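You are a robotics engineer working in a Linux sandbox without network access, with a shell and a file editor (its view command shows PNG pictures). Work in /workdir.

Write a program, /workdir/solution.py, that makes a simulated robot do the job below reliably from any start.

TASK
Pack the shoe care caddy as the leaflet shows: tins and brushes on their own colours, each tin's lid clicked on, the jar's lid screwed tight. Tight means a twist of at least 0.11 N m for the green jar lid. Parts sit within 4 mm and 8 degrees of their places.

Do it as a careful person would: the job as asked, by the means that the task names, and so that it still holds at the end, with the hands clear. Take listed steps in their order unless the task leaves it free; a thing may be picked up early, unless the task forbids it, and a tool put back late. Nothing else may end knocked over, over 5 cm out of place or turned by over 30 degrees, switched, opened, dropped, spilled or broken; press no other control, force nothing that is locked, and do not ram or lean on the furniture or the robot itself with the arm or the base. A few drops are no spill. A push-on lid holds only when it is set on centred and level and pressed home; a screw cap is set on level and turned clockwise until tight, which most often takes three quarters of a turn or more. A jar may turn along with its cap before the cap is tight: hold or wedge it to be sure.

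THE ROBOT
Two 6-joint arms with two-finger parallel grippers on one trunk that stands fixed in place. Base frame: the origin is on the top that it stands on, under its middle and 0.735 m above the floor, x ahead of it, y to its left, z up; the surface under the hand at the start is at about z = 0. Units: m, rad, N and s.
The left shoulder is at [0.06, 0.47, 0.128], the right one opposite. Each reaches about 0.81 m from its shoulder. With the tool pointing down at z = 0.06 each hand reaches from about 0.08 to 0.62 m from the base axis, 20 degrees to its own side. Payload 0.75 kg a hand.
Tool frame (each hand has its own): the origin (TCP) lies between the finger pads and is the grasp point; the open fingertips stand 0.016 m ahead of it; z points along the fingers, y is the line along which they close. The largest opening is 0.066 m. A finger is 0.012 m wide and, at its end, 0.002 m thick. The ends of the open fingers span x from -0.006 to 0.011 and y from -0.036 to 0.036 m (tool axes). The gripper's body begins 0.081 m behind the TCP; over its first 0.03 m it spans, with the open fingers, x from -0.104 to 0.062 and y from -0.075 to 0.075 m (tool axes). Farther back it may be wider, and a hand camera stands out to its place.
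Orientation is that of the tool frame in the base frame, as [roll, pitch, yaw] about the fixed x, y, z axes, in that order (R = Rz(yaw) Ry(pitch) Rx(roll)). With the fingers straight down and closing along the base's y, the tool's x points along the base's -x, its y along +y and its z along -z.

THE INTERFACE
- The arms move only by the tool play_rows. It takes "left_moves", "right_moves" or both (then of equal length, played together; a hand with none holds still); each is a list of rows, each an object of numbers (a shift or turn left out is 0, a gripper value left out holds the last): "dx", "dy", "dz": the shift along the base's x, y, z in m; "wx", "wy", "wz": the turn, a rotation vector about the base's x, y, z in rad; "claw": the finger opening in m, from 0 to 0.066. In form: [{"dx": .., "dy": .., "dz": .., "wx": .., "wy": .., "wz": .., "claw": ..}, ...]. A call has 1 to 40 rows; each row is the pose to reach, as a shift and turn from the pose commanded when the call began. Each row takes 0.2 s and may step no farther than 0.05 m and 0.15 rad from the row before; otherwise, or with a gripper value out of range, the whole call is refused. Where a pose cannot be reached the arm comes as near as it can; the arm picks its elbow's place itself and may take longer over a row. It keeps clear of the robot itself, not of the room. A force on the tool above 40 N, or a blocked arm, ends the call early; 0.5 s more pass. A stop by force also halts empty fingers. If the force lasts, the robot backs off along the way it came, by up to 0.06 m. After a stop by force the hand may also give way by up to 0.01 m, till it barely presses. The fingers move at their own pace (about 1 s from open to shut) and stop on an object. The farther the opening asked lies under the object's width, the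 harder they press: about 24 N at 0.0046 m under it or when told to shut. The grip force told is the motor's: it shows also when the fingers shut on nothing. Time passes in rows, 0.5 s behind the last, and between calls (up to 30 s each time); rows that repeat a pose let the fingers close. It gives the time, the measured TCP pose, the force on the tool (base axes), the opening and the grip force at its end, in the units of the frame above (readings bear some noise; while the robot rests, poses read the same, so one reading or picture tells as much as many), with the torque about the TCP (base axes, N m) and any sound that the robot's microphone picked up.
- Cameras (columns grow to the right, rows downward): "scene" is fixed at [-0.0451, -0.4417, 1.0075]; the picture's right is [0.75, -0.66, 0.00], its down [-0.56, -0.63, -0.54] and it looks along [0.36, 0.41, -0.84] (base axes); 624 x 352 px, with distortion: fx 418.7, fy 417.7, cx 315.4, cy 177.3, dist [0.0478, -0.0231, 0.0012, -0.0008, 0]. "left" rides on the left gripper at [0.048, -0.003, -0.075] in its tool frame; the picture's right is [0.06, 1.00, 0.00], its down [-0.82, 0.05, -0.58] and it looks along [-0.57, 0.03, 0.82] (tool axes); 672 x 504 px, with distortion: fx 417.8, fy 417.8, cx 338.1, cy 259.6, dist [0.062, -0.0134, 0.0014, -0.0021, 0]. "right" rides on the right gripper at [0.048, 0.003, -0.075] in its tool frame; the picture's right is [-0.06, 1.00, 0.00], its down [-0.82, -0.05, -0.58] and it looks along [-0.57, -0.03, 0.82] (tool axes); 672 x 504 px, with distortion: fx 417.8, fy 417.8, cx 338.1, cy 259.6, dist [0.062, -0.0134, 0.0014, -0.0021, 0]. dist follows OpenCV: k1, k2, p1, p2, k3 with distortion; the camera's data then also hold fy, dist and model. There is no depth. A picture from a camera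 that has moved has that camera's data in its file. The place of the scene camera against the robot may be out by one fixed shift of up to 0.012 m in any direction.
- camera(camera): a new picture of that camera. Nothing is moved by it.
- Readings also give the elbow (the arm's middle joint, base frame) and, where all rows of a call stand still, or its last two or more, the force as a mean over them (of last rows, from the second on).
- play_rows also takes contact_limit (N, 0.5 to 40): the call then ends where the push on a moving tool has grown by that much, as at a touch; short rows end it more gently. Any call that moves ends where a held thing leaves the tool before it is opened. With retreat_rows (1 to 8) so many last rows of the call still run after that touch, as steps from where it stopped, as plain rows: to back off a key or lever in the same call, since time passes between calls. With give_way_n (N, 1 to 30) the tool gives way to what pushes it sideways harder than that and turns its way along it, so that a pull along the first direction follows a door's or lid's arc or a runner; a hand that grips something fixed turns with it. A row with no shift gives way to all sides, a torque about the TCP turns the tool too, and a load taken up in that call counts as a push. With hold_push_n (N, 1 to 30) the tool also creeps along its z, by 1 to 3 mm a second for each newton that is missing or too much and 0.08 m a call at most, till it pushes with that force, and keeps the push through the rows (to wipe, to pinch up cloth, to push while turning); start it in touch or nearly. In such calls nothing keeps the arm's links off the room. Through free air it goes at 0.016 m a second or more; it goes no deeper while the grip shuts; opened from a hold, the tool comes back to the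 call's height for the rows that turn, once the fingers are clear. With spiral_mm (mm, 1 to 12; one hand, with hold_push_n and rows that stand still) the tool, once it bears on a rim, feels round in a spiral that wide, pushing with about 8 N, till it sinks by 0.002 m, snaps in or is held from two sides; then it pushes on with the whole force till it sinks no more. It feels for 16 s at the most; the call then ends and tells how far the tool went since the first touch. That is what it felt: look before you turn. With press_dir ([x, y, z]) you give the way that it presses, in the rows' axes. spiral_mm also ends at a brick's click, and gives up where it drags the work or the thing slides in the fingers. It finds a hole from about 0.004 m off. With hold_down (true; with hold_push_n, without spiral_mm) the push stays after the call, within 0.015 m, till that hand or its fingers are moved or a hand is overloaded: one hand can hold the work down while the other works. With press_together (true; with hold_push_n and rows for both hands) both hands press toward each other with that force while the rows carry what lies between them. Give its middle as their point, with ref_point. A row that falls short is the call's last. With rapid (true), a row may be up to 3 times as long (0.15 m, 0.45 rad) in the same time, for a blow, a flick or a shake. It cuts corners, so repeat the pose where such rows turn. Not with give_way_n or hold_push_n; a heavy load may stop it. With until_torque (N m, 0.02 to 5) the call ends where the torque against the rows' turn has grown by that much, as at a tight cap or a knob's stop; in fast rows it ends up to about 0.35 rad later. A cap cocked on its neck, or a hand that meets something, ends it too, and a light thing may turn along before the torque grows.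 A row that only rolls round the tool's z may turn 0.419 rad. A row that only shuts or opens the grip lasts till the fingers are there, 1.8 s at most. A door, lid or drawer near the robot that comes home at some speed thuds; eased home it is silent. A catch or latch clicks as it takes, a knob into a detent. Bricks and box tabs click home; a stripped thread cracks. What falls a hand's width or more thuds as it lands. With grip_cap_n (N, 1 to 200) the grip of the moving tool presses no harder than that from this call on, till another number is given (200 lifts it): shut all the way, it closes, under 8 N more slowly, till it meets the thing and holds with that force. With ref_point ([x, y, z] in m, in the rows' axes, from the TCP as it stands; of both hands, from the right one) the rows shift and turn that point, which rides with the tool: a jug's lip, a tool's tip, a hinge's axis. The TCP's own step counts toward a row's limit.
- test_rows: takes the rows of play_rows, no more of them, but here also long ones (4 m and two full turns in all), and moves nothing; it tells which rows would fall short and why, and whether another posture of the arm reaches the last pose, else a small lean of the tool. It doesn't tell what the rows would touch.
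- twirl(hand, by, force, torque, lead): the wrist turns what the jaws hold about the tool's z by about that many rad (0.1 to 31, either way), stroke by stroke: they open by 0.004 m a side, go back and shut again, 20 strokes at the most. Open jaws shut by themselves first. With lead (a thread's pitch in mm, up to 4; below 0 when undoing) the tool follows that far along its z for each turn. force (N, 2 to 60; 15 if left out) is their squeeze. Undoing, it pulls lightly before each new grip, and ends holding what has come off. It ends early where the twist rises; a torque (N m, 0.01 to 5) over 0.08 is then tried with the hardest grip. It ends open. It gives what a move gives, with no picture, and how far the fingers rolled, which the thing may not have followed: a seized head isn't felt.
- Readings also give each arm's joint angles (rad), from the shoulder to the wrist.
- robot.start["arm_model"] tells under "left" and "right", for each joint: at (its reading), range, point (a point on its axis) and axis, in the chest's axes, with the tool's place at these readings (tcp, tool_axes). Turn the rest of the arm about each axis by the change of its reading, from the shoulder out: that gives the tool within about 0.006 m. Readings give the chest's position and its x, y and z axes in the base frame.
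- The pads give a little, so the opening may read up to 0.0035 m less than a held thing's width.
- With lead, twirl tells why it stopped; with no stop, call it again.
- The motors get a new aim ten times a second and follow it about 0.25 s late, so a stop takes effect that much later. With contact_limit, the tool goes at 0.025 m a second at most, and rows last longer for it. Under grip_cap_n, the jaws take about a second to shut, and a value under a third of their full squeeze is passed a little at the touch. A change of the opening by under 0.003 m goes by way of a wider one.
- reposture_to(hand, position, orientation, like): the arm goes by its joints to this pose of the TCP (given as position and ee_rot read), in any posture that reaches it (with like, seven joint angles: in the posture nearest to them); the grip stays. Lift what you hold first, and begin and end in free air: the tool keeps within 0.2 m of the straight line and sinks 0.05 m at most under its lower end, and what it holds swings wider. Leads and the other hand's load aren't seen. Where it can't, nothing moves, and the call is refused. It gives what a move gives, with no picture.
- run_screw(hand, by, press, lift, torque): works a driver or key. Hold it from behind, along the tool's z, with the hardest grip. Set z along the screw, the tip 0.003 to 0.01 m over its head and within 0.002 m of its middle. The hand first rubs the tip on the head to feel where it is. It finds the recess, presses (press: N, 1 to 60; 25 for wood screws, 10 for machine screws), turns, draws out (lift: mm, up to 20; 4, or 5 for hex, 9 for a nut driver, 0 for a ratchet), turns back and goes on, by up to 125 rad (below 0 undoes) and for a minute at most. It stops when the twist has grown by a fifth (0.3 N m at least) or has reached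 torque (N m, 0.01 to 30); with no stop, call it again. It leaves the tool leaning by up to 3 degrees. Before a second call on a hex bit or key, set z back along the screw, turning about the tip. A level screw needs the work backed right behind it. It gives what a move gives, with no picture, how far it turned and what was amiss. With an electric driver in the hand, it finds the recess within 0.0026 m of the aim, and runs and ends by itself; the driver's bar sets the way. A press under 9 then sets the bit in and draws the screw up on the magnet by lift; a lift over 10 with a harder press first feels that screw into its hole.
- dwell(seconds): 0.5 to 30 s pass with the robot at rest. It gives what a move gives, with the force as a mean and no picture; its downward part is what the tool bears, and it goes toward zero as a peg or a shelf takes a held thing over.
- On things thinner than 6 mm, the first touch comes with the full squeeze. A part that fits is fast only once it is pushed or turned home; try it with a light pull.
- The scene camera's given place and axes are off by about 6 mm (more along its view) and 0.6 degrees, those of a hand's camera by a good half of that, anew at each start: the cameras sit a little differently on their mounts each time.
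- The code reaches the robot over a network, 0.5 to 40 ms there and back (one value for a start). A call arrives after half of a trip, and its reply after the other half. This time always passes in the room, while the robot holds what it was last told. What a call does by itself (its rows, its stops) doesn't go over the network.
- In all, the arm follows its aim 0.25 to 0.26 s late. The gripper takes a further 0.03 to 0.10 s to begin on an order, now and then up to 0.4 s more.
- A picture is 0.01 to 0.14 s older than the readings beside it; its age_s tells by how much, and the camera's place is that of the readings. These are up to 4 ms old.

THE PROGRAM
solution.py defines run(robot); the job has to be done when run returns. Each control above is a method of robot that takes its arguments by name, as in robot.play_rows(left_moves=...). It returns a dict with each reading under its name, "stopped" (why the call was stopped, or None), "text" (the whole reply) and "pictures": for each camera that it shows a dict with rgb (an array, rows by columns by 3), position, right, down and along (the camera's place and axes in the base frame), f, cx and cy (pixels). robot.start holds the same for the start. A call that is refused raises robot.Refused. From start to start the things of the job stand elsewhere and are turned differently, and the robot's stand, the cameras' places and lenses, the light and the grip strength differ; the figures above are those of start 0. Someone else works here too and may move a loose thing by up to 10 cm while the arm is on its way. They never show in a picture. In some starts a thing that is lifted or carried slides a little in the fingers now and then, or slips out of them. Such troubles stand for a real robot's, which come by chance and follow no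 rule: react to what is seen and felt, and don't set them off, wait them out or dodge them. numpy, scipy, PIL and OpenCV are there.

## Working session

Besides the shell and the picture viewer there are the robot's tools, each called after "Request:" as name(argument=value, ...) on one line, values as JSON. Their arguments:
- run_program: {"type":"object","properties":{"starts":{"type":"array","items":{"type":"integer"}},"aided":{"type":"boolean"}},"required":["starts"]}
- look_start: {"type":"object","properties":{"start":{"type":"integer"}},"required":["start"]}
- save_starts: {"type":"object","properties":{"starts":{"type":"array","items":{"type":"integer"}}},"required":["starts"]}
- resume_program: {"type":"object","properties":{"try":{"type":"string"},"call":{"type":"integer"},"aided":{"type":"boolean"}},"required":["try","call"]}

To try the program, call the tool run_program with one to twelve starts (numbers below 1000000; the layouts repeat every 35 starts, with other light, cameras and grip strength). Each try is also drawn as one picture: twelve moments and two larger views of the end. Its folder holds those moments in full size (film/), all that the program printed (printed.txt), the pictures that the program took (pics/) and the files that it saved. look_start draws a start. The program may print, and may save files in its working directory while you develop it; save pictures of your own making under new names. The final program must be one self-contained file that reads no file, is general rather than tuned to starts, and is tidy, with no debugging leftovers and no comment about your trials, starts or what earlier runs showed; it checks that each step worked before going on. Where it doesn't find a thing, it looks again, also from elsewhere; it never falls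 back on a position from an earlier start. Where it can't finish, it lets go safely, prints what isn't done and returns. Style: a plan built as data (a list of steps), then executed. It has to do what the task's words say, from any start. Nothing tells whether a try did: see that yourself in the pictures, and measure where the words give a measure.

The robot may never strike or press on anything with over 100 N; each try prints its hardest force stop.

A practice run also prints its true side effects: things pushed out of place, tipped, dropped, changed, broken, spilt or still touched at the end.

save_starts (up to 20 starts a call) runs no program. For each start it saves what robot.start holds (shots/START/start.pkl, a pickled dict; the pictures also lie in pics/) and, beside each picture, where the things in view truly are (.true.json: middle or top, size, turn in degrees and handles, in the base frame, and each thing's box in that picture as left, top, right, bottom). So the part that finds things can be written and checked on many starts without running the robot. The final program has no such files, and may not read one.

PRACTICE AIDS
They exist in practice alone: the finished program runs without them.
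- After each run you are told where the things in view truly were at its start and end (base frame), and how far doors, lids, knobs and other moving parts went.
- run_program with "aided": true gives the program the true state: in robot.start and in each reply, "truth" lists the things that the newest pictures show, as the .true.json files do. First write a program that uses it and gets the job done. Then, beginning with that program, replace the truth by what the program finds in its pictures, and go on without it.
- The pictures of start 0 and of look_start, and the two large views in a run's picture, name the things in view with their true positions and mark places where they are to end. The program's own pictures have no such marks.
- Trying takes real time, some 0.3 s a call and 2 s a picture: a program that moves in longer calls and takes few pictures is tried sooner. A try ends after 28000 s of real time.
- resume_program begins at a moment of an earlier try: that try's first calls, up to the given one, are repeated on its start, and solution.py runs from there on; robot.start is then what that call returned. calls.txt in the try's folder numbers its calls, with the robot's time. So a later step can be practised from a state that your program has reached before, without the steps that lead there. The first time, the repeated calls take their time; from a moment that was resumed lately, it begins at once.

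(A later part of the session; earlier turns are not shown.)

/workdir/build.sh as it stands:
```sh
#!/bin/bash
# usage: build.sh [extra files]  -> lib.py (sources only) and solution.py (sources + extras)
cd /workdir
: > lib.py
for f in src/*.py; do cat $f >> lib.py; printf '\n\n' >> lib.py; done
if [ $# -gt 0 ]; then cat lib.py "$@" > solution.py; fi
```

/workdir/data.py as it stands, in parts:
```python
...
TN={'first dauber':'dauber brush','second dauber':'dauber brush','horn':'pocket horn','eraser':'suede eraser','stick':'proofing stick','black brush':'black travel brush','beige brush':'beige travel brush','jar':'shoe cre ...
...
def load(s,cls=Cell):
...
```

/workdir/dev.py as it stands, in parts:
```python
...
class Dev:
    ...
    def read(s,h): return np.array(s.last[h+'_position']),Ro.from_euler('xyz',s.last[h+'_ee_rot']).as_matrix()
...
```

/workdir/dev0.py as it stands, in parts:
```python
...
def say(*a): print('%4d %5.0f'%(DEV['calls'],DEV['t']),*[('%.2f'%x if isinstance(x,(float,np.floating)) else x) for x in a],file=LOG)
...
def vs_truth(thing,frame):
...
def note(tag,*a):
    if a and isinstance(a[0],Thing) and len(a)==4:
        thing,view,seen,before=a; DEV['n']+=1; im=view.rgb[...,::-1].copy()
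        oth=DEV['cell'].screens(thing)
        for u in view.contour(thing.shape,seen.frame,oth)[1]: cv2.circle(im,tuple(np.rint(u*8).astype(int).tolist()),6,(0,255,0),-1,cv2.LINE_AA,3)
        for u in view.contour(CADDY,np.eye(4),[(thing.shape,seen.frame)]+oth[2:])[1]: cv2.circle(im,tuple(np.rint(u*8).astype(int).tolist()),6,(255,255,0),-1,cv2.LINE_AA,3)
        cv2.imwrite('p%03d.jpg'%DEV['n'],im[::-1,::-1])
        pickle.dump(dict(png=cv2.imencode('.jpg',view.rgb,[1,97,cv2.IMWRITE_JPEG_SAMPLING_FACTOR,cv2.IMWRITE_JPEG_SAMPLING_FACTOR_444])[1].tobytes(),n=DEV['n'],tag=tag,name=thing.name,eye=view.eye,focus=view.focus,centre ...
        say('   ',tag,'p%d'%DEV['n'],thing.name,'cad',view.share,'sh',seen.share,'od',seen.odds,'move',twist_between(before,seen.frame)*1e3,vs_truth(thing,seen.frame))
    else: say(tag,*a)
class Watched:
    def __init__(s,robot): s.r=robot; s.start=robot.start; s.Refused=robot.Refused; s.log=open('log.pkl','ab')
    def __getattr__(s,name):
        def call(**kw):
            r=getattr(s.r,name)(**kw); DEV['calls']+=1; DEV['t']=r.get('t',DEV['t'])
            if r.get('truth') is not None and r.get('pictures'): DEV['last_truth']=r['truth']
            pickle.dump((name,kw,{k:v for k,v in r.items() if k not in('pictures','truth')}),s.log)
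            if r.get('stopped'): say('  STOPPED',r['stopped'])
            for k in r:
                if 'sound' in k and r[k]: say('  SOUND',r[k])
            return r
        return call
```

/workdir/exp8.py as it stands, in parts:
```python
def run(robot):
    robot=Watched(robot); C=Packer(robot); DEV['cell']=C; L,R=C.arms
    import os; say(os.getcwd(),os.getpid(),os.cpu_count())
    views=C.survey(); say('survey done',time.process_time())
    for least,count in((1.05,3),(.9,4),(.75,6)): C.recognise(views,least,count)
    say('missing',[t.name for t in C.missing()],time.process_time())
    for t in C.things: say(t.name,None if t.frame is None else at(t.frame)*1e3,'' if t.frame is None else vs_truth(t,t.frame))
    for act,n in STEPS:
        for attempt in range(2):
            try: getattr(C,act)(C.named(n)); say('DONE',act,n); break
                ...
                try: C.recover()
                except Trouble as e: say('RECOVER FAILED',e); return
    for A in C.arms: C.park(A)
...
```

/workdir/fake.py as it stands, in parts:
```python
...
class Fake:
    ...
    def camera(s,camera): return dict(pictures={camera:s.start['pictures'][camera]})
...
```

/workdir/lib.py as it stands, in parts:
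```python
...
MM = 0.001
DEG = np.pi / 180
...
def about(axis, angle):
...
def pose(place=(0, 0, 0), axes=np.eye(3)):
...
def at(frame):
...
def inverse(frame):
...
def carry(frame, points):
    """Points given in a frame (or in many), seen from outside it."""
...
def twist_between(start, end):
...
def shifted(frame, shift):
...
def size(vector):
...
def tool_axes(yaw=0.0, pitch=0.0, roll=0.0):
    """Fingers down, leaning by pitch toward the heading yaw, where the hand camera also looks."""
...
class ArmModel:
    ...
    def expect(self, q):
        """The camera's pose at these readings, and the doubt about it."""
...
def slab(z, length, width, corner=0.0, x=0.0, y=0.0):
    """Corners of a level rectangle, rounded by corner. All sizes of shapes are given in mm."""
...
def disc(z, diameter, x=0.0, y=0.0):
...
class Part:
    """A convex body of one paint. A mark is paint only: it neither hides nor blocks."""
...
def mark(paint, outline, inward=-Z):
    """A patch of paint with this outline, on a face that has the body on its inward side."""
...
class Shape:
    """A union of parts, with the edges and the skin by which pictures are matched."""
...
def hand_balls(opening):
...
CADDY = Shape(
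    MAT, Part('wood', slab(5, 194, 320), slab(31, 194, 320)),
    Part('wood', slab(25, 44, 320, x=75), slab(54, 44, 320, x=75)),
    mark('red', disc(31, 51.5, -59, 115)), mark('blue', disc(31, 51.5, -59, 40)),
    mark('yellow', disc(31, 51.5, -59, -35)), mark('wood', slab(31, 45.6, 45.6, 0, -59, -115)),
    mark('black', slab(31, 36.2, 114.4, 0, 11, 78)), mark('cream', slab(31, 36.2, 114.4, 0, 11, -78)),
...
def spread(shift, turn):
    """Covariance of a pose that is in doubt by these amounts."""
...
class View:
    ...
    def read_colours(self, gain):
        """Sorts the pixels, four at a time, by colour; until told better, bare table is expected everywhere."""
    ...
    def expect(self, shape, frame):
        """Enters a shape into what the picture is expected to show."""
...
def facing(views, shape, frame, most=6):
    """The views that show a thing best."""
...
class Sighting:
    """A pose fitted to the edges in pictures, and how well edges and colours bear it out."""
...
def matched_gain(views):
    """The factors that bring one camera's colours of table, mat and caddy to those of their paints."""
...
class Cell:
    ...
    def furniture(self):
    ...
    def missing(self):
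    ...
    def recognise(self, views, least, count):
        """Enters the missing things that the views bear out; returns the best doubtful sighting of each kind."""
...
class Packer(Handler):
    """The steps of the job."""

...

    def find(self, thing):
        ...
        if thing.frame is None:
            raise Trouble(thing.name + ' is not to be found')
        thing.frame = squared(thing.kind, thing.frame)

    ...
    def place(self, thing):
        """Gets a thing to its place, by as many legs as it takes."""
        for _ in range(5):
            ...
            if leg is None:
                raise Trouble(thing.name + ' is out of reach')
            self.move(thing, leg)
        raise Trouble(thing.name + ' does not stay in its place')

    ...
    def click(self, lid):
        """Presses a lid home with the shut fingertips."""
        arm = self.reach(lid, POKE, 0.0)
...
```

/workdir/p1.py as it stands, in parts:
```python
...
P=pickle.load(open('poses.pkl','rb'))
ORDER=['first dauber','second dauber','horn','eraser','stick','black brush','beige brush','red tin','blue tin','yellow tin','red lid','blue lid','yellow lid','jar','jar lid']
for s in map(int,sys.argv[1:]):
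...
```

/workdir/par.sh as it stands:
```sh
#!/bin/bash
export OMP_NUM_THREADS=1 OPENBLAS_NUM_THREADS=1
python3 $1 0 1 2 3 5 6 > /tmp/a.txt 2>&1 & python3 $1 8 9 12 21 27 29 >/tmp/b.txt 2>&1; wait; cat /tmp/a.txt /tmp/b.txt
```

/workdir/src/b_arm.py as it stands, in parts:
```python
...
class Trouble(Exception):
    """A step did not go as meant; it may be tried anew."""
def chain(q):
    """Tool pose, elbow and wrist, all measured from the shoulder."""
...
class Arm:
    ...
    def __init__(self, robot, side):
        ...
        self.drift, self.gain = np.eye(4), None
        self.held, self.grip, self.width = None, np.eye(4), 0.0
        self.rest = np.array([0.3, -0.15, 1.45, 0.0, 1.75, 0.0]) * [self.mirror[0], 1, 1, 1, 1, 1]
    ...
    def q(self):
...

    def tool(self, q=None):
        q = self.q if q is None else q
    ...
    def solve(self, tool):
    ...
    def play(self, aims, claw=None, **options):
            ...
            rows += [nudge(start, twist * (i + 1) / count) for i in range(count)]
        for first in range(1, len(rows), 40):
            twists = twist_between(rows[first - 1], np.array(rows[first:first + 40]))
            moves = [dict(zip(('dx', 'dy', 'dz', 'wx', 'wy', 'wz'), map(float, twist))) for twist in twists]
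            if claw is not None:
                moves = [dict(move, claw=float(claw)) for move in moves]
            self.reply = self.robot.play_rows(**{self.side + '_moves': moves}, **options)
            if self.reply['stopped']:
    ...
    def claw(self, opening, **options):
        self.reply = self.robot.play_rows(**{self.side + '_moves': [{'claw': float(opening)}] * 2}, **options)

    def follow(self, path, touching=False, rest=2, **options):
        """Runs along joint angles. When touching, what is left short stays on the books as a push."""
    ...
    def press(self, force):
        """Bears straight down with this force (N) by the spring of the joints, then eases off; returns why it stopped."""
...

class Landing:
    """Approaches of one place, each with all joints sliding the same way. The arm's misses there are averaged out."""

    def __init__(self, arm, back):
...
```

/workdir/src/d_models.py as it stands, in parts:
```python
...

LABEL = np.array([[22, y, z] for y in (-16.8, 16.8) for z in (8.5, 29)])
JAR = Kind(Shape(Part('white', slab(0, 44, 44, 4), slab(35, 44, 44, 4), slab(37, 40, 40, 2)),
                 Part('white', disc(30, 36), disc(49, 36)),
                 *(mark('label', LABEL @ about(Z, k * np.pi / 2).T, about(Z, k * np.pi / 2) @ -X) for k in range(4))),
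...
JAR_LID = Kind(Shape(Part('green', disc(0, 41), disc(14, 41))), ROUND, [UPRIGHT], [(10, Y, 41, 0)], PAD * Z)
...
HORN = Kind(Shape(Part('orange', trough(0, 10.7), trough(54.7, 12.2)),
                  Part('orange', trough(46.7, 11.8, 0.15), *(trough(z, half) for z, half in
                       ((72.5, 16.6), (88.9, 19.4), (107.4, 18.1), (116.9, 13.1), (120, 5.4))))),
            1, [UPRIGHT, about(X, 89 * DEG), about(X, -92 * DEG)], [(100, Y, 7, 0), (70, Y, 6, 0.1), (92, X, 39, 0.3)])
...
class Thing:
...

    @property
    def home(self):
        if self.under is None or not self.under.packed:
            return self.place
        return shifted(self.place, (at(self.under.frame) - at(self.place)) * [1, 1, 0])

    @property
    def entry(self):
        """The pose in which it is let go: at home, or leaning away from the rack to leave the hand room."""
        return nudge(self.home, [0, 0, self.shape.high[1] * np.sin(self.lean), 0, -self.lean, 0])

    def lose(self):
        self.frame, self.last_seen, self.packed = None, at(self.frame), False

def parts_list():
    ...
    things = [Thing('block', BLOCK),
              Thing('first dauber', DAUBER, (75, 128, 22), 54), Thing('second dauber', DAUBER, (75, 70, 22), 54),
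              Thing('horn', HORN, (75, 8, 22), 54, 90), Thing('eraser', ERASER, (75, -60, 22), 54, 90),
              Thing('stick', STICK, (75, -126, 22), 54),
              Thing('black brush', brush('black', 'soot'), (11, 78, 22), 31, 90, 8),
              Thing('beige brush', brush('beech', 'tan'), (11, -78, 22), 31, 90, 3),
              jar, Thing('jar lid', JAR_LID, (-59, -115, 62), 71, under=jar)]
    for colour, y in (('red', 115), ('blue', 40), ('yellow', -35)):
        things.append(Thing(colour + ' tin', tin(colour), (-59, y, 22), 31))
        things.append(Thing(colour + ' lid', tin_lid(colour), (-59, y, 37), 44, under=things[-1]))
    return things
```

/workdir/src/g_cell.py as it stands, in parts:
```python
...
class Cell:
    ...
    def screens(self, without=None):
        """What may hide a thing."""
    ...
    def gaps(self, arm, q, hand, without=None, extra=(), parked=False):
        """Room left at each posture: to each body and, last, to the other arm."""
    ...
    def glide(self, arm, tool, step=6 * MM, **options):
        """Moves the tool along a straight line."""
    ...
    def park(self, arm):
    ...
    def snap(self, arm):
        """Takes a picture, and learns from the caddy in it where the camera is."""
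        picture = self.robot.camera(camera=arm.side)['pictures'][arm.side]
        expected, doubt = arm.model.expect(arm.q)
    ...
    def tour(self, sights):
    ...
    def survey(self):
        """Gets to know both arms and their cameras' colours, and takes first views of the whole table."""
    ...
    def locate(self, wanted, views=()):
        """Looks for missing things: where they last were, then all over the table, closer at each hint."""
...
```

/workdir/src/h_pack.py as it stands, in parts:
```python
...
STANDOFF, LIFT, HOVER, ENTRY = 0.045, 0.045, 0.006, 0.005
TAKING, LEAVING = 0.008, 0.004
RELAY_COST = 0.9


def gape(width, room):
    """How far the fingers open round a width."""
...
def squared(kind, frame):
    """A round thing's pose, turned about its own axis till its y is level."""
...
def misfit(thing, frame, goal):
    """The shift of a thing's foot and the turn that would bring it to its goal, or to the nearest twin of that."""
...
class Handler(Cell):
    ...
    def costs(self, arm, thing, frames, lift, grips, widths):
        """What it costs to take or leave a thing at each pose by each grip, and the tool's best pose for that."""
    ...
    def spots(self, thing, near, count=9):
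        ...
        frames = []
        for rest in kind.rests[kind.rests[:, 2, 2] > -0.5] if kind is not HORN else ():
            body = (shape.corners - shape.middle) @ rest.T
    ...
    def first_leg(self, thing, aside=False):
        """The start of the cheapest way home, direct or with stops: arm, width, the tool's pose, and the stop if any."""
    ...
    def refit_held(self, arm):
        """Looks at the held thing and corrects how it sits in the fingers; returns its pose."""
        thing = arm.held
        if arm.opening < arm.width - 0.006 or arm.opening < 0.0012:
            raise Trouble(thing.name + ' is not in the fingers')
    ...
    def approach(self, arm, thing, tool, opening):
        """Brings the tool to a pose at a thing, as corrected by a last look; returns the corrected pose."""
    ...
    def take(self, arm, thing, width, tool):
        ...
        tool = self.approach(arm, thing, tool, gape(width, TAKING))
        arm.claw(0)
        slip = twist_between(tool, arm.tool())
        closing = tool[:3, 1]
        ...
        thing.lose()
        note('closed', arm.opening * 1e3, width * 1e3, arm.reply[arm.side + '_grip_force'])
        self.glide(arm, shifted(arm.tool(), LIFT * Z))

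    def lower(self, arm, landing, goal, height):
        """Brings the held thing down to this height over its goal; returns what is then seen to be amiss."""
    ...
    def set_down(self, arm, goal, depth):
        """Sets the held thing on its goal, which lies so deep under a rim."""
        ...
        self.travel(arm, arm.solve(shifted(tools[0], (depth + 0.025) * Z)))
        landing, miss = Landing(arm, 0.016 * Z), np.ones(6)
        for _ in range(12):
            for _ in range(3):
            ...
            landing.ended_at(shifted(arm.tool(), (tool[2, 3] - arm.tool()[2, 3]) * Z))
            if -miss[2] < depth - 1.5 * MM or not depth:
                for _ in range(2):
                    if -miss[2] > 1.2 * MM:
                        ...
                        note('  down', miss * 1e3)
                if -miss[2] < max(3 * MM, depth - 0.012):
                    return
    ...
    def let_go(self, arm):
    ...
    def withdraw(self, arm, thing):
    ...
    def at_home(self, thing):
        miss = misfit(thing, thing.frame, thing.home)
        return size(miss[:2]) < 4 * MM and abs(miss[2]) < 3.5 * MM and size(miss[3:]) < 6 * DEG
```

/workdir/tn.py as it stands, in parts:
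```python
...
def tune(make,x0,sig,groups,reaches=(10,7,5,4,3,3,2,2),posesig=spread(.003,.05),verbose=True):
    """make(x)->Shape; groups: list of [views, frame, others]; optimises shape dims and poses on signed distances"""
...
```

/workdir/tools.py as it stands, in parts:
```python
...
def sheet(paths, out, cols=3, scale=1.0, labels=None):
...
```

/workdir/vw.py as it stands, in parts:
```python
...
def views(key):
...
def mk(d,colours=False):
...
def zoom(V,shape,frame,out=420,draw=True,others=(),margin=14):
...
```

Request:
resume_program(try="runs/016_start2", call=204, aided=true)

```text
start 2: the program ran to its end; ended at 581 s after 43 calls; force stops 0; side effects: cream jar is still touched; picture: runs/018_start2/film.png
truly, at the start (base frame, m): red wax tin middle [0.383, 0.374, 0.019], turned 98.0 degrees; blue wax tin middle [0.498, 0.442, 0.019], turned 156.0 degrees; yellow wax tin middle [0.195, 0.508, 0.011], turned 39.0 degrees; shoe cream jar middle [0.489, 0.242, 0.033], turned 173.0 degrees; black travel brush middle [0.199, -0.358, 0.024], turned 42.0 degrees; beige travel brush middle [0.318, -0.329, 0.025], turned -96.0 degrees; dauber brush middle [0.511, 0.149, 0.06], turned -81.0 degrees; dauber brush middle [0.501, -0.032, 0.06], turned -107.0 degrees; pocket horn middle [0.449, -0.299, 0.072], turned -90.0 degrees; suede eraser middle [0.408, -0.387, 0.037], turned -144.0 degrees; proofing stick middle [0.159, -0.191, 0.013], turned -90.0 degrees; red wax lid middle [0.203, 0.112, 0.012], turned 108.0 degrees; blue wax lid middle [0.416, 0.464, 0.013], turned 112.0 degrees; yellow wax lid middle [0.202, 0.419, 0.012], turned 124.0 degrees; green jar lid middle [0.55, 0.317, 0.007], turned 171.0 degrees; drying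 block middle [0.452, -0.243, 0.023], turned -90.0 degrees
truly, at the end (base frame, m): red wax tin middle [0.298, 0.157, 0.033], turned 121.0 degrees; blue wax tin middle [0.498, 0.442, 0.019], turned 156.0 degrees; yellow wax tin middle [0.195, 0.508, 0.011], turned 39.0 degrees; shoe cream jar middle [0.299, -0.073, 0.047], turned -92.0 degrees; black travel brush middle [0.199, -0.358, 0.024], turned 42.0 degrees; beige travel brush middle [0.318, -0.329, 0.025], turned -96.0 degrees; dauber brush middle [0.511, 0.149, 0.06], turned -81.0 degrees; dauber brush middle [0.501, -0.032, 0.06], turned -107.0 degrees; pocket horn middle [0.449, -0.299, 0.072], turned -90.0 degrees; suede eraser middle [0.408, -0.387, 0.037], turned -144.0 degrees; proofing stick middle [0.159, -0.191, 0.013], turned -90.0 degrees; red wax lid middle [0.298, 0.158, 0.042], turned 17.0 degrees; blue wax lid middle [0.416, 0.464, 0.013], turned 112.0 degrees; yellow wax lid middle [0.202, 0.419, 0.012], turned 124.0 degrees; green jar lid middle [0.299, -0.073, 0.067], turned -112.0 degrees; shoe care caddy middle [0.358, 0.042, 0.031], turned -90.0 degrees
p 0.0401 11.2   [298 -71  76] -67/2 [299 -72  51] -90/2
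turn q6 2.909 mz -0.011 z 0.0872 op 0.0401 12.0   [298 -70  73] -107/3 [299 -71  49] -90/3
open q6 2.916 mz -0.041 z 0.0887 op 0.0503 0.0   [299 -72  70] -108/0 [299 -72  47] -90/0
back q6 -2.813 mz 0.035 z 0.0862 op 0.0503 0.0   [299 -72  70] -108/0 [299 -72  47] -90/0
grip q6 -2.813 mz -0.000 z 0.0861 op 0.0405 11.5   [299 -72  70] -108/0 [299 -72  47] -90/0
turn q6 -2.016 mz -0.010 z 0.0864 op 0.0405 13.4   [299 -71  71] -154/2 [299 -72  47] -92/2
turn q6 -1.215 mz -0.036 z 0.0858 op 0.0405 13.0   [299 -72  70] 160/2 [299 -72  47] -91/2
turn q6 -0.407 mz -0.071 z 0.0849 op 0.0405 11.9   [299 -73  69] 114/1 [299 -73  47] -91/1
turn q6 0.394 mz -0.047 z 0.0854 op 0.0405 11.9   [297 -71  70] 69/4 [298 -72  48] -91/4
turn q6 1.201 mz -0.024 z 0.0853 op 0.0405 12.2   [298 -70  70] 23/4 [299 -72  49] -91/4
turn q6 1.997 mz -0.059 z 0.0841 op 0.0405 12.5   [299 -70  69] -23/4 [299 -72  48] -91/4
turn q6 2.152 mz -0.036 z 0.0839 op 0.0405 12.5   [299 -70  69] -32/3 [299 -72  48] -91/3
turn q6 2.300 mz -0.042 z 0.0838 op 0.0405 12.2   [300 -70  69] -41/3 [300 -72  48] -91/3
turn q6 2.454 mz -0.024 z 0.0836 op 0.0405 12.6   [300 -70  69] -50/3 [300 -71  48] -90/3
turn q6 2.602 mz -0.066 z 0.0834 op 0.0405 12.5   [300 -70  69] -58/3 [300 -71  48] -90/3
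turn q6 2.758 mz -0.050 z 0.0833 op 0.0405 12.3   [299 -70  69] -67/3 [300 -71  48] -90/3
open q6 2.761 mz 0.025 z 0.0823 op 0.0503 0.1   [300 -72  68] -67/0 [300 -72  47] -90/0
back q6 -2.801 mz 0.043 z 0.083 op 0.0503 0.1   [300 -72  68] -67/0 [300 -72  47] -90/0
grip q6 -2.808 mz 0.002 z 0.0822 op 0.0401 11.7   [300 -72  68] -67/0 [300 -72  47] -90/0
turn q6 -2.663 mz -0.077 z 0.0823 op 0.0405 12.2   [299 -72  68] -75/1 [299 -72  47] -91/1
turn q6 -2.519 mz -0.071 z 0.0825 op 0.0405 12.3   [299 -72  68] -83/2 [299 -72  47] -92/2
turn q6 -2.365 mz -0.121 z 0.0825 op 0.0405 12.5   [299 -71  68] -91/2 [299 -72  47] -92/2
turn q6 -2.222 mz -0.203 z 0.0827 op 0.0405 12.2   [299 -71  68] -99/3 [299 -72  47] -92/3
turn q6 -2.072 mz -0.264 z 0.0826 op 0.0401 11.3   [299 -71  68] -105/3 [299 -72  48] -92/3
turn q6 -1.932 mz -0.424 z 0.0827 op 0.0401 12.9   [299 -71  69] -112/3 [299 -72  48] -92/3
turn q6 -1.782 mz -0.403 z 0.0827 op 0.0405 14.5   [299 -71  69] -112/3 [299 -72  48] -92/3
turn q6 -1.611 mz -0.124 z 0.0825 op 0.0405 12.8   [299 -71  68] -112/3 [299 -72  48] -92/3
open q6 -1.604 mz -0.044 z 0.0824 op 0.0503 0.1   [299 -73  67] -112/0 [299 -73  47] -92/0
```

```bash
cd /workdir && ./build.sh && cat > t_jar.py <<'E'
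from tn import *
def make(x):
    w,r,h,rt,d,c,H,lw,l0,l1,rb=x
    lv=[(0,rb),(.3*rb,.3*rb),(rb,0),(h-rt,0),(h-.3*rt,.3*rt),(h,rt)]
    LB=np.array([[w/2,y,z] for y in(-lw,lw) for z in(l0,l1)])
    return Shape(Part('white',*(slab(z,w-2*i,w-2*i,max(r-i,.7)) for z,i in lv)),Part('white',disc(30,d),disc(H-c,d),disc(H,d-2*c)),
      *(mark('label',LB@about(Z,k*np.pi/2).T,about(Z,k*np.pi/2)@-X) for k in range(4)))
G=[];PS=[];lab=[]
for s in(0,2,5,8):
    D=views('016:%d'%s); k=0
    for n,d in D.items():
        if d['name']!='jar' or not d['truth']: continue
        t=[t for t in d['truth'] if t['name']=='shoe cream jar'][0]
        if t['tilt']>0 or d['cad']<.75: continue
        F=pose(np.array(t['centre'])-d['off'],about(Z,t['yaw']*DEG)); F[2,3]=t['foot_top_z'][0]
        if d['tag']=='held' and k>2: continue
        k+=1
        if k>5: continue
        G.append([[mk(d)],F,[(CADDY,pose(-.0005*Z))]]); PS.append(spread(.0008,.012)); lab.append('%d:%d'%(s,n))
print(lab)
x,Fs=tune(make,[44,3.5,37,3,35.5,1,49,18,8.5,29,2],[.3,1,1,1,1,.5,.5,1,1,1,1],G,(12,10,7,5,4,3,3),PS); S=make(x)
for g,F,l in zip(G,Fs,lab): print(l,twist_between(g[1],F)*1e3)
sheet([zoom(g[0][0],S,F,400,True,g[2]) for g,F in zip(G,Fs)][:12],'v/a.png',4,labels=lab[:12])
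E
OMP_NUM_THREADS=1 python3 t_jar.py
```

```text
['0:12', '0:13', '0:31', '0:42', '0:63', '2:27', '2:28', '2:41', '5:14', '5:19', '8:13']
x [44.11, 3.82, 37.25, 2.71, 34.14, 0.91, 48.91, 17.1, 9.51, 29.03, 2.99] 
sd [0.11, 0.16, 0.36, 0.39, 0.1, 0.18, 0.22, 0.05, 0.27, 0.25, 0.33] rms 0.17
0:12 [ 0.1  0.3  0.  -2.6  1.3 -1.4]
0:13 [ 0.1 -0.5  0.2  2.3 -2.  -5.8]
0:31 [ 0.3 -1.   0.7 -1.5 -3.1 -0.2]
0:42 [-0.1  0.   0.3  0.8  1.9  5.1]
0:63 [-0.3 -0.1  0.3 -6.5 -0.5 -3.5]
2:27 [ 0.3 -0.9  0.2  1.2 -1.5 -3.2]
2:28 [ 0.4 -0.3  0.2 -5.1 -2.6 -3.4]
2:41 [ 1.  -0.2  0.1 -1.2 -6.9  4.5]
5:14 [-0.2  0.1  0.4 -2.1 -3.4  3.1]
5:19 [ 0.2 -0.2  0.3 -6.5 -0.4  0.1]
8:13 [ 0.2  0.1  0.   0.8  2.7 -0.4]
```

View /workdir/v/a.png

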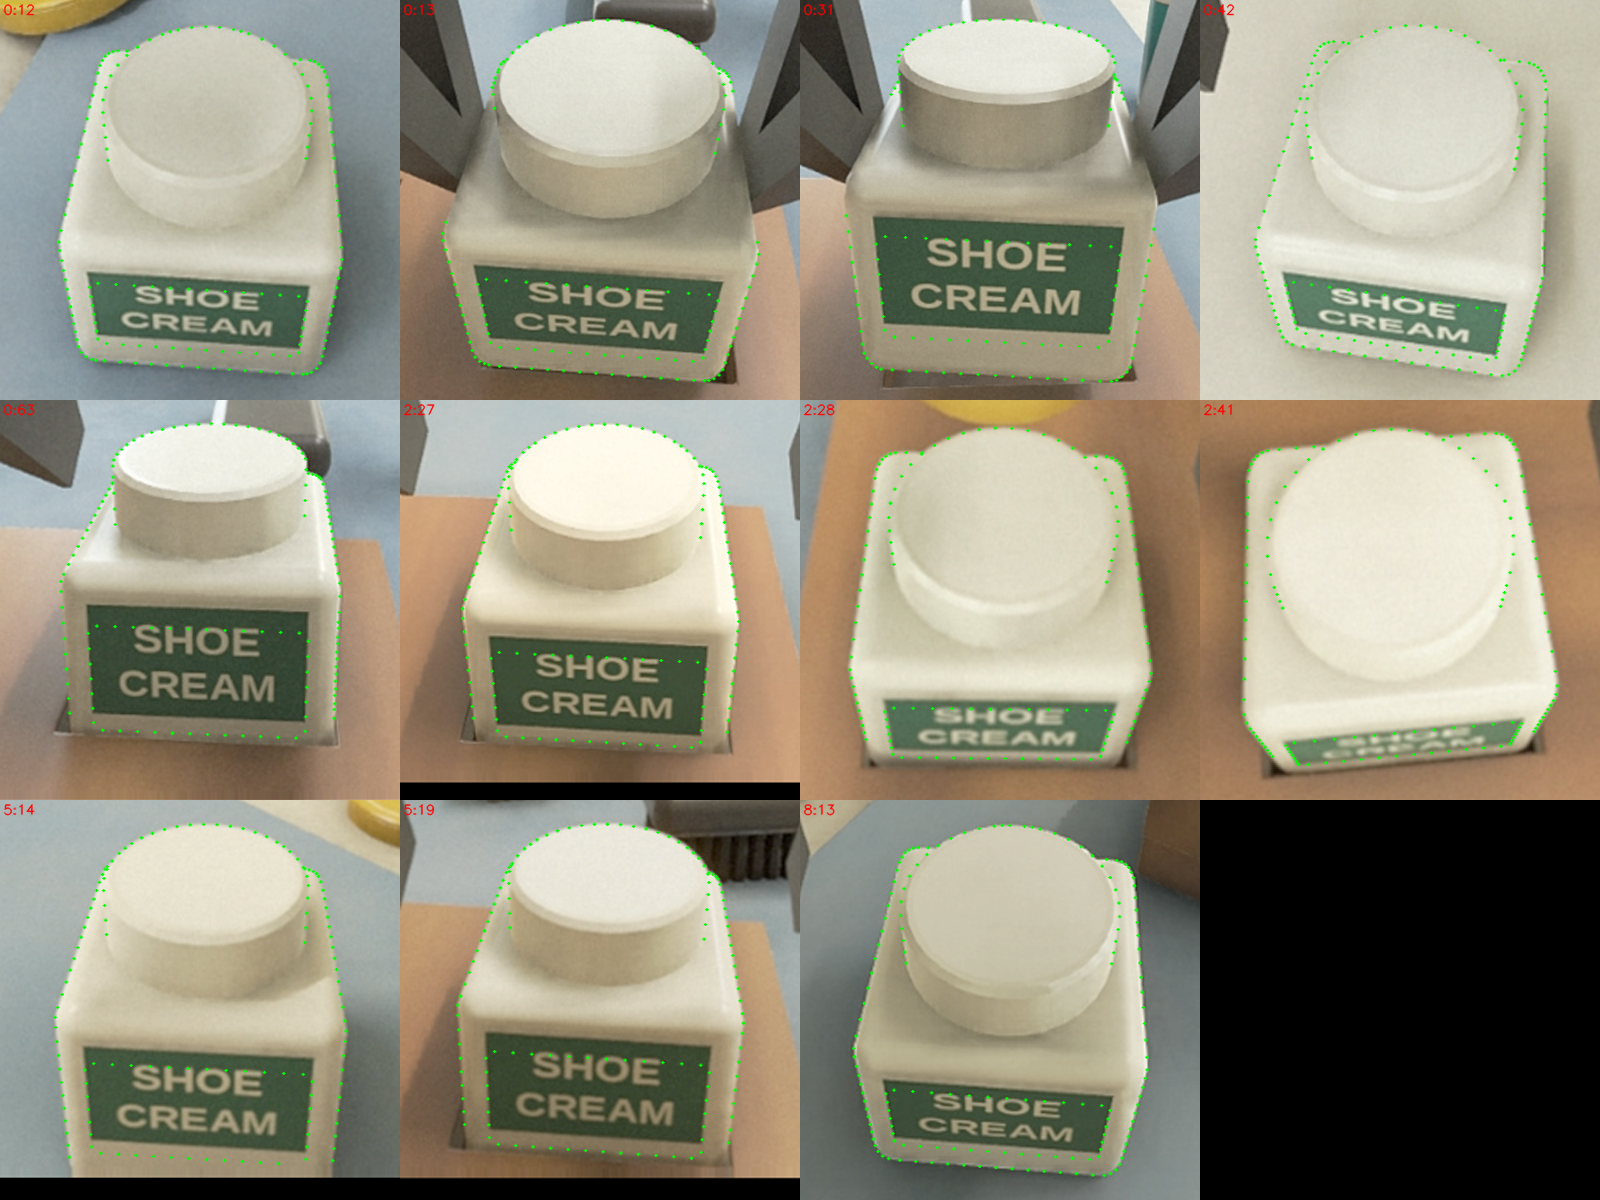

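```bash
cd /workdir && sed -i 's/\[44,3.5,37,3,35.5,1,49,18,8.5,29,2\]/[44,3.8,37.5,2.7,34.1,1,49,17.1,12,32.5,3]/; s/(12,10,7,5,4,3,3)/(7,5,4,3,3)/; s/\[:12\],.v\/a.png.,4/[:8],"v\/a.png",4/; s/F,400/F,300/' t_jar.py && OMP_NUM_THREADS=1 python3 t_jar.py | head -3
```

```text
['0:12', '0:13', '0:31', '0:42', '0:63', '2:27', '2:28', '2:41', '5:14', '5:19', '8:13']
x [44.15, 4.09, 37.64, 3.09, 34.07, 0.79, 48.96, 17.06, 12.64, 32.64, 3.48] 
sd [0.12, 0.16, 0.35, 0.38, 0.1, 0.18, 0.22, 0.04, 0.25, 0.24, 0.32] rms 0.13
```

View /workdir/v/a.png

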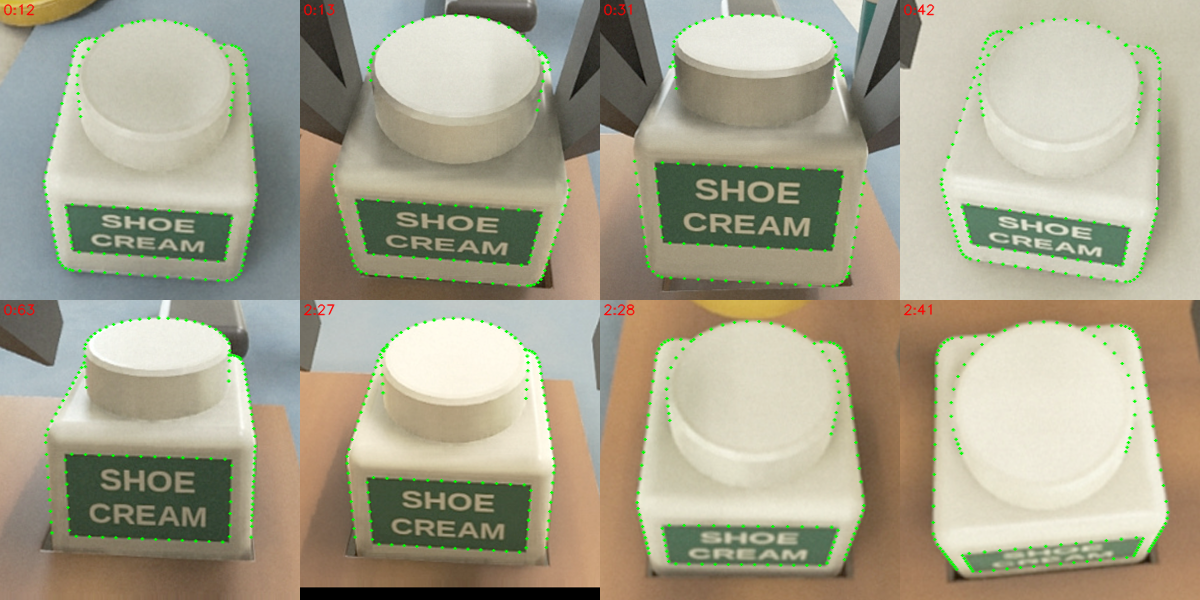

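```bash
cd /workdir && python3 - <<'E'
def sub(f,a,b):
    s=open(f).read(); assert s.count(a)==1,(f,a,s.count(a)); open(f,'w').write(s.replace(a,b))
sub('src/d_models.py',"for y in (-16.8, 16.8) for z in (8.5, 29)]","for y in (-17, 17) for z in (12.7, 32.7)]")
sub('src/d_models.py',"""Part('white', slab(0, 44, 44, 4), slab(35, 44, 44, 4), slab(37, 40, 40, 2)),
                 Part('white', disc(30, 36), disc(49, 36)),""","""Part('white', *(slab(z, 44 - 2 * inset, 44 - 2 * inset, 4 - inset)
                                 for z, inset in ((0, 3.3), (1, 1), (3.5, 0), (34.5, 0), (36.7, 1), (37.7, 3.2)))),
                 Part('white', disc(30, 34), disc(48.2, 34), disc(49, 32.4)),""")
E
./build.sh; cat > f11.py <<'E'
from data import *
import time
for s in map(int,sys.argv[1:]):
    C=load(s); t0=time.time(); txt=''
    for A in C.arms:
        own=[V for V in C.views if V.side==A.side]; A.gain=matched_gain(own)
        for V in own:
            V.read_colours(A.gain)
            for b in C.furniture(): V.expect(*b)
    for least,count in((1.05,3),(.9,4),(.75,6)): d=C.recognise(C.views,least,count)
    for th in C.things:
        if th.frame is None: continue
        m=carry(th.frame,th.shape.middle[None])[0]; t=min([t for t in C.truth if t['name']==TN[th.name]],key=lambda t:size(m-t['c'])); e=size(m-t['c'])*1e3; tl=np.arccos(th.frame[2,2].clip(-1,1))/DEG
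        if e>2.5 or abs(tl-t['tilt'])>4: txt+=' | %s e%.0f tilt %.0f/%d'%(th.name,e,tl,t['tilt'])
    print(s,'time %.0f'%(time.time()-t0),'missing',[t.name for t in C.missing()],['%.2f'%g.merit for g in d],txt,flush=True)
E
./par.sh f11.py
```

```text
0 time 13 missing [] [] 
1 time 15 missing ['jar'] ['0.54'] 
2 time 15 missing [] []  | yellow lid e7 tilt 0/15
3 time 26 missing ['second dauber'] ['0.37'] 
5 time 17 missing [] []  | beige brush e1 tilt 5/0
6 time 15 missing [] []  | beige brush e2 tilt 6/0
8 time 12 missing ['horn'] ['0.74']  | jar lid e3 tilt 22/21 | blue tin e3 tilt 0/0 | blue lid e1 tilt 11/15
9 time 15 missing [] []  | beige brush e2 tilt 4/0
12 time 17 missing ['jar'] ['0.62']  | red tin e3 tilt 0/0
21 time 15 missing [] [] 
27 time 13 missing [] [] 
29 time 12 missing [] [] 
```

```bash
cd /workdir && python3 - <<'E'
def sub(f,a,b):
    s=open(f).read(); assert s.count(a)==1,(f,a,s.count(a)); open(f,'w').write(s.replace(a,b))
f='src/b_arm.py'
sub(f,"self.held, self.grip, self.width = None, np.eye(4), 0.0","self.held, self.grip, self.width, self.sounds = None, np.eye(4), 0.0, ''")
sub(f,"""    def tool(self, q=None):""","""    @property
    def gripping(self):
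        return max(self.width - 0.006, 0.0005) < self.opening < self.width + 0.005

    def ask(self, control, **arguments):
        try:
            reply = getattr(self.robot, control)(**arguments)
        except self.robot.Refused as refusal:
            raise Trouble(str(refusal))
        self.sounds += str(reply.get('heard') or '')
        return reply

    def tool(self, q=None):""")
sub(f,"""        for first in range(1, len(rows), 40):
            twists = twist_between(rows[first - 1], np.array(rows[first:first + 40]))
            moves""","""        while len(rows) > 1:
            twists = twist_between(rows[0], np.array(rows[1:41]))
            twists = twists[np.maximum.accumulate(size(twists[:, 3:])) < 2.95]
            rows = rows[len(twists):]
            moves""")
sub(f,"self.reply = self.robot.play_rows(**{self.side + '_moves': moves}, **options)","self.reply = self.ask('play_rows', **{self.side + '_moves': moves}, **options)")
sub(f,"self.reply = self.robot.play_rows(**{self.side + '_moves': [{'claw': float(opening)}] * 2}, **options)","self.reply = self.ask('play_rows', **{self.side + '_moves': [{'claw': float(opening)}] * 2}, **options)")
sub(f,"""

class Landing:""","""
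    def twist(self, sink, torque):
        \"\"\"Rolls the hand clockwise as far as it goes, sinking so far per rad, or till the torque has grown that much.

        Returns the torque that the wrist then bears.
        \"\"\"
        angles = np.arange(0.1, self.limits[5, 1] - 0.15 - self.q[5], 0.1)
        path = self.solve(shifted(self.tool(), -sink * np.outer(angles, Z))) + np.outer(angles, np.eye(6)[5])
        self.follow(path, until_torque=torque)
        return -np.dot(self.reply[self.side + '_moment'], chain(self.q)[0][:3, 2])


class Landing:""")
sub('src/g_cell.py',"self.robot.camera(camera=arm.side)","arm.ask('camera', camera=arm.side)")
f='src/d_models.py'
sub(f,"return shifted(self.place, (at(self.under.frame) - at(self.place)) * [1, 1, 0])","return shifted(self.place, (at(self.under.frame) - at(self.place)).clip(-MM, MM) * [1, 1, 0])")
sub(f,"(-59, -115, 62), 71","(-59, -115, 64.5), 71")
sub(f,"(-59, y, 37), 44","(-59, y, 37.5), 44")
f='src/h_pack.py'
sub(f,"for rest in kind.rests[kind.rests[:, 2, 2] > -0.5] if kind is not HORN else ():","for rest in kind.rests[kind.rests[:, 2, 2] > -0.5][kind is HORN:]:")
sub(f,"if arm.opening < arm.width - 0.006 or arm.opening < 0.0012:","if not arm.gripping:")
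sub(f,"""        arm.claw(0)
        slip""","""        arm.claw(0, grip_cap_n=200)
        slip""")
sub(f,"""        note('closed', arm.opening * 1e3, width * 1e3, arm.reply[arm.side + '_grip_force'])
""","""        note('closed', arm.opening * 1e3, width * 1e3, arm.reply[arm.side + '_grip_force'])
        if not arm.gripping:
            raise Trouble(thing.name + ' is not in the fingers')
""")
sub(f,"            if -miss[2] < depth - 1.5 * MM or not depth:\n","            if 'snap' in arm.sounds:\n                return\n            if -miss[2] < depth - 1.5 * MM or not depth:\n")
sub(f,"if -miss[2] < max(3 * MM, depth - 0.012):","if -miss[2] < max(3 * MM, depth - 0.012) or 'snap' in arm.sounds:")
sub(f,"        landing, miss = Landing(arm, 0.016 * Z), np.ones(6)\n","        landing, miss, arm.sounds = Landing(arm, 0.016 * Z), np.ones(6), ''\n")
sub(f,"""        miss = misfit(thing, thing.frame, thing.home)
        return size(miss[:2]) < 4 * MM and abs(miss[2]) < 3.5 * MM and size(miss[3:]) < 6 * DEG""","""        miss = misfit(thing, thing.frame, thing.home)
        sunk = THREAD if thing.kind is JAR_LID else 0
        return size(miss[:2]) < 4 * MM and -3.5 * MM < miss[2] < 3.5 * MM + sunk and size(miss[3:]) < 6 * DEG""")
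sub(f,"RELAY_COST = 0.9","RELAY_COST = 0.9\nTHREAD = 4.5 * MM")
E
cat > src/i_job.py <<'E'
# ---------------------------------------------------------------- the job

POKE = pose(np.array([2.8, 0, 28.7]) * MM, tool_axes())
TIGHT = 0.11
WRIST_FRICTION = 0.05
ATTEMPTS = 5
REVIEW = [(0, -60, 0.27, 25, 30), (30, -60, 0.27, 80, 35)]


class Packer(Handler):
    """The steps of the job."""

    def named(self, name):
        return next(thing for thing in self.things if thing.name == name)

    def find(self, thing):
        self.locate([thing])
        if thing.frame is None:
            raise Trouble(thing.name + ' is not to be found')
        thing.frame = squared(thing.kind, thing.frame)

    def move(self, thing, leg):
        arm, width, tool, stop, cost = leg
        note('LEG', thing.name, arm.side, cost, 'from', at(thing.frame) * 1e3, 'z', tool[:3, 2] * 100, 'to', 'home' if stop is None else at(stop) * 1e3)
        self.take(arm, thing, width, tool)
        self.set_down(arm, *((thing.entry, thing.depth) if stop is None else (stop, 0)))
        thing.fast = 'snap' in arm.sounds
        self.let_go(arm)

    def set_aside(self, thing):
        leg = self.first_leg(thing, aside=True)
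        if leg is None:
            raise Trouble(thing.name + ' cannot be set aside')
        self.move(thing, leg)

    def make_room(self, thing):
        """Sets aside the nearest thing that bars the way to this one."""
        others = [other for other in self.things[1:] if other is not thing and other.frame is not None and not other.fast]
        for other in sorted(others, key=lambda other: size(at(other.frame) - at(thing.frame)) + 0.1 * other.packed)[:5]:
            frame, other.frame = other.frame, None
            freed = self.first_leg(thing) is not None
            other.frame = frame
            if freed and self.first_leg(other, aside=True) is not None:
                return self.set_aside(other)
        raise Trouble(thing.name + ' is out of reach')

    def stranded(self, order):
        """The things that could no longer be taken when their turn comes, with those before them in place."""
        frames, found = [thing.frame for thing in order], []
        for thing in order:
            if thing.frame is not None and not thing.packed and self.first_leg(thing) is None:
                found.append(thing)
            thing.frame = thing.home
        for thing, frame in zip(order, frames):
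            thing.frame = frame
        return [thing for thing in found if self.first_leg(thing, aside=True) is not None]

    def place(self, thing):
        """Gets a thing to its place, by as many legs as it takes."""
        for _ in range(5):
            self.find(thing)
            thing.packed = self.at_home(thing)
            if thing.packed:
                return
            leg = self.first_leg(thing)
            if leg is None:
                self.make_room(thing)
            else:
                self.move(thing, leg)
        raise Trouble(thing.name + ' does not stay in its place')

    def reach(self, lid, grip, opening, wound=False):
        """Brings the arm that suits it best to a pose at a lid, if asked with the wrist wound back."""
        options = [self.costs(arm, lid, lid.frame[None], 0.02, grip[None], np.array([opening])) for arm in self.arms]
        arm, (cost, tools) = min(zip(self.arms, options), key=lambda option: option[1][0].min())
        if not np.isfinite(cost).all():
            raise Trouble(lid.name + ' is out of reach')
        tool = tools[0, 0]
        if wound:
            tool = tool @ pose(axes=about(Z, arm.limits[5, 0] + 0.3 - arm.solve(tool)[5]))
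        self.approach(arm, lid, tool, opening)
        return arm

    def click(self, lid):
        """Presses a lid home with the shut fingertips."""
        arm = self.reach(lid, POKE, 0.0)
        arm.sounds = ''
        for force in (8, 14, 20):
            if 'snap' not in arm.sounds:
                arm.press(force)
                note('press', force, arm.sounds)
        lid.fast = 'snap' in arm.sounds
        self.withdraw(arm, lid)
        lid.packed = self.at_home(lid)
        if not (lid.fast and lid.packed):
            raise Trouble(lid.name + ' has not clicked on')

    def screw(self, lid):
        """Turns a lid clockwise, stroke by stroke, until it is down on the jar and takes the torque."""
        grip, opening = lid.kind.grips[lid.kind.grips[:, 2, 2].argmin()], gape(lid.kind.widths[0], LEAVING)
        for _ in range(4):
            lid.frame = pose(at(lid.frame))
            arm = self.reach(lid, grip, opening, wound=True)
            arm.claw(0, grip_cap_n=12)
            torque = arm.twist(0.6 * MM, 0.16)
            note('twisted', arm.q[5], '%.3f' % torque, arm.opening * 1e3, at(arm.tool()) * 1e3)
            arm.claw(opening, grip_cap_n=200)
            lid.frame = shifted(lid.frame, -min(2 * MM, lid.frame[2, 3] - lid.home[2, 3] + THREAD) * Z)
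            self.withdraw(arm, lid)
            lid.packed = self.at_home(lid)
            if not lid.packed:
                break
            lid.fast = torque > TIGHT + WRIST_FRICTION and lid.home[2, 3] - lid.frame[2, 3] > THREAD - 2 * MM
            if lid.fast:
                return
        raise Trouble(lid.name + ' is not tight')

    def recover(self):
        """Frees the hands after a mishap: puts down what is held, else opens and backs off."""
        for arm in self.arms:
            thing = arm.held
            if thing is not None and arm.gripping:
                self.glide(arm, shifted(arm.tool(), (thing.depth + 0.015) * Z))
                self.refit_held(arm)
                spots = self.spots(thing, at(arm.tool()))
                cost = self.costs(arm, thing, spots, LIFT, inverse(arm.grip)[None], gape(np.array([arm.width]), LEAVING))[0]
                self.set_down(arm, spots[cost.argmin()], 0)
                self.let_go(arm)
            elif thing is not None:
                arm.held, thing.last_seen = None, at(arm.tool())
                arm.claw(gape(max(arm.width, arm.opening), LEAVING))
            if self.gaps(arm, arm.q, hand_balls(arm.opening)).min() < 0.012:
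                self.glide(arm, arm.tool() @ pose(-0.03 * Z))

    def review(self):
        """Looks over the caddy; what is not seen in its place is no longer counted as packed."""
        views = self.tour(REVIEW)
        covered = [thing.under for thing in self.things if thing.packed]
        for thing in self.things:
            near = facing(views, thing.shape, thing.frame) if thing.packed and thing not in covered else []
            if near:
                seen = Sighting(near, thing.shape, thing.frame, spread(2 * MM, 0.04), self.screens(thing))
                note('review', thing, near[0], seen, thing.frame)
                thing.frame = seen.frame
                if seen.share < 0.3 or not self.at_home(thing):
                    thing.lose()

    def done(self, action, name):
        thing = self.named(name)
        return thing.packed and (action == 'place' or thing.fast)

    def ready(self, action, name):
        thing = self.named(name)
        return thing.packed if action != 'place' else thing.under is None or thing.under.packed

    def attempt(self, action, *arguments):
        """Does something; if that goes wrong, frees the hands again. Returns whether it worked."""
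        try:
            action(*arguments)
            return True
        except Trouble as trouble:
            note('TROUBLE', trouble)
        for _ in range(4):
            try:
                self.recover()
                return False
            except Trouble as trouble:
                note('RECOVER FAILED', trouble)
        raise Trouble('a hand cannot be freed')

    def execute(self, plan):
        order = [self.named(name) for action, name in plan if action == 'place']
        self.attempt(self.locate, self.things, self.survey())
        note('found')
        for thing in self.stranded(order):
            self.attempt(self.set_aside, thing)
        failures, reviewed = dict.fromkeys(plan, 0), False
        while True:
            steps = [step for step in plan if not self.done(*step) and self.ready(*step) and failures[step] < ATTEMPTS]
            if steps:
                action, name = steps[0]
                note('STEP', action, name)
                failures[action, name] += 0.5 if self.attempt(getattr(self, action), self.named(name)) else 1
                reviewed = False
            elif reviewed:
                break
            else:
                reviewed = True
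                self.attempt(self.review)


# The leaflet's steps, in its order.
PLAN = [('place', 'first dauber'), ('place', 'second dauber'), ('place', 'horn'),
        ('place', 'eraser'), ('place', 'stick'),
        ('place', 'black brush'), ('place', 'beige brush'),
        ('place', 'red tin'), ('place', 'blue tin'), ('place', 'yellow tin'),
        ('place', 'red lid'), ('click', 'red lid'),
        ('place', 'blue lid'), ('click', 'blue lid'),
        ('place', 'yellow lid'), ('click', 'yellow lid'),
        ('place', 'jar'), ('place', 'jar lid'), ('screw', 'jar lid')]


def run(robot):
    packer = Packer(robot)
    note('packer', packer)
    try:
        packer.execute(PLAN)
    except Trouble as trouble:
        print('Stopped:', trouble)
    for arm in packer.arms:
        try:
            packer.park(arm)
        except Trouble as trouble:
            print('The', arm.side, 'arm is not parked:', trouble)
    for step in PLAN:
        if not packer.done(*step):
            print('Not done:', *step)
E
python3 - <<'E'
s=open('/workdir/dev0.py').read()
s=s.replace("    else: say(tag,*a)\n","""    elif tag=='packer': DEV['cell']=a[0]
    elif tag=='found':
        say('found; cpu',time.process_time())
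        for t in DEV['cell'].things: say('  ',t.name,None if t.frame is None else at(t.frame)*1e3,'' if t.frame is None else vs_truth(t,t.frame))
    else: say(tag,*a)
""")
s=s.replace("""            for k in r:
                if 'sound' in k and r[k]: say('  SOUND',r[k])
""","""            if r.get('heard'): say('  SOUND',r['heard'])
""")
s=s.replace("say('  STOPPED',r['stopped'])","say('  STOPPED',r['stopped'][:110])")
s+='''_run=run
def run(robot):
    try: _run(Watched(robot))
    except Exception: say(traceback.format_exc()); raise
    finally: say('END cpu',time.process_time())
'''
open('/workdir/dev0.py','w').write(s)
E
./build.sh dev0.py; ./par.sh p1.py | cut -c1-250
```

```text
0 3s  | first l1.7(45>45) | second r1.6(45>45) | horn r1.5(45>45) | eraser r4.5(45>45) | black brush r2.6(1>0) l1.1(0>8) | beige brush NONE
1 3s  | first l3.4(4>4) l1.8(41>45) | second r1.3(0>0) l0.2(0>0) | horn r1.4(44>45) | eraser r3.7(50>30) | black brush r2.6(1>0) l1.1(0>8)
2 3s  | first l1.7(45>45) | second r1.6(45>45) | horn r1.4(44>45) | eraser r2.1(15>15) | stick r1.9(44>45) | black brush r2.7(14>0) l1.1(0>8)
3 3s  | first r1.4(0>0) l0.2(0>0) | second r1.3(1>0) l0.2(0>0) | horn r5.1(32>30) | eraser r2.2(15>15) | black brush r2.6(8>0) l1.1(0>8)
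5 3s  | first r2.0(47>45) | second r1.4(44>45) | horn r1.6(46>45) | eraser r2.1(16>15) | black brush r2.6(0>0) l1.1(0>8) | jar lid l1.3(29>30)
6 4s  | first r1.3(1>0) l0.2(0>0) | second r1.3(0>0) l0.2(0>0) | eraser r2.1(15>15) | stick r3.6(0>0) r1.7(45>45) | black brush r2.9(7>0) l1.4(15>17) | yellow lid l1.7(22>30) | jar lid l1.2(30>30)
8 3s  | first r1.3(1>0) l0.2(0>0) | second r1.3(1>0) l0.2(0>0) | horn r1.4(45>45) | eraser r2.1(15>15) | black brush r2.6(2>0) l1.1(0>8)
9 4s  | first r1.3(0>0) l0.2(0>0) | second r1.8(42>45) | horn r1.4(45>45) | eraser r7.1(0>0) r4.5(45>45) | black brush r2.6(9>0) l1.1(0>8) | yellow lid l2.0(2>0)
12 4s  | first r1.3(1>0) l0.2(0>0) | second r1.3(0>0) l0.2(0>0) | horn r1.4(43>45) | eraser r4.6(44>45) | black brush r2.6(8>0) l1.1(0>8) | red lid l2.0(0>0) | jar NONE
21 3s  | first r2.4(27>60) | second r1.6(45>45) | horn r1.4(44>45) | eraser r2.1(15>15) | black brush r2.6(4>0) l1.1(0>8) | jar NONE
27 6s  | first r3.7(4>4) l2.1(26>60) | second r1.6(45>45) | horn r1.4(44>45) | eraser r2.1(16>15) | stick r2.0(47>45) | black brush r2.6(3>0) l1.1(0>8) | blue tin l1.6(15>15) | yellow lid l2.0(1>0)
29 3s  | first l3.8(3>4) l1.8(41>45) | second r1.3(0>0) l0.2(0>0) | eraser r2.1(15>15) | stick r1.9(44>45) | black brush r2.8(2>0) l1.3(15>17)
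```

```bash
cd /workdir && sed -i "s/note('twisted', arm.q\[5\], /note('twisted', arm.reply['stopped'], arm.q[5], /" src/i_job.py && ./build.sh dev0.py && python3 -c "import ast;ast.parse(open('solution.py').read())" && (for i in $(seq 1 60); do sleep 60; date; free -m | head -2|tail -1; uptime; done > /tmp/mon.txt 2>&1 &)
```

```text
(no output)
```

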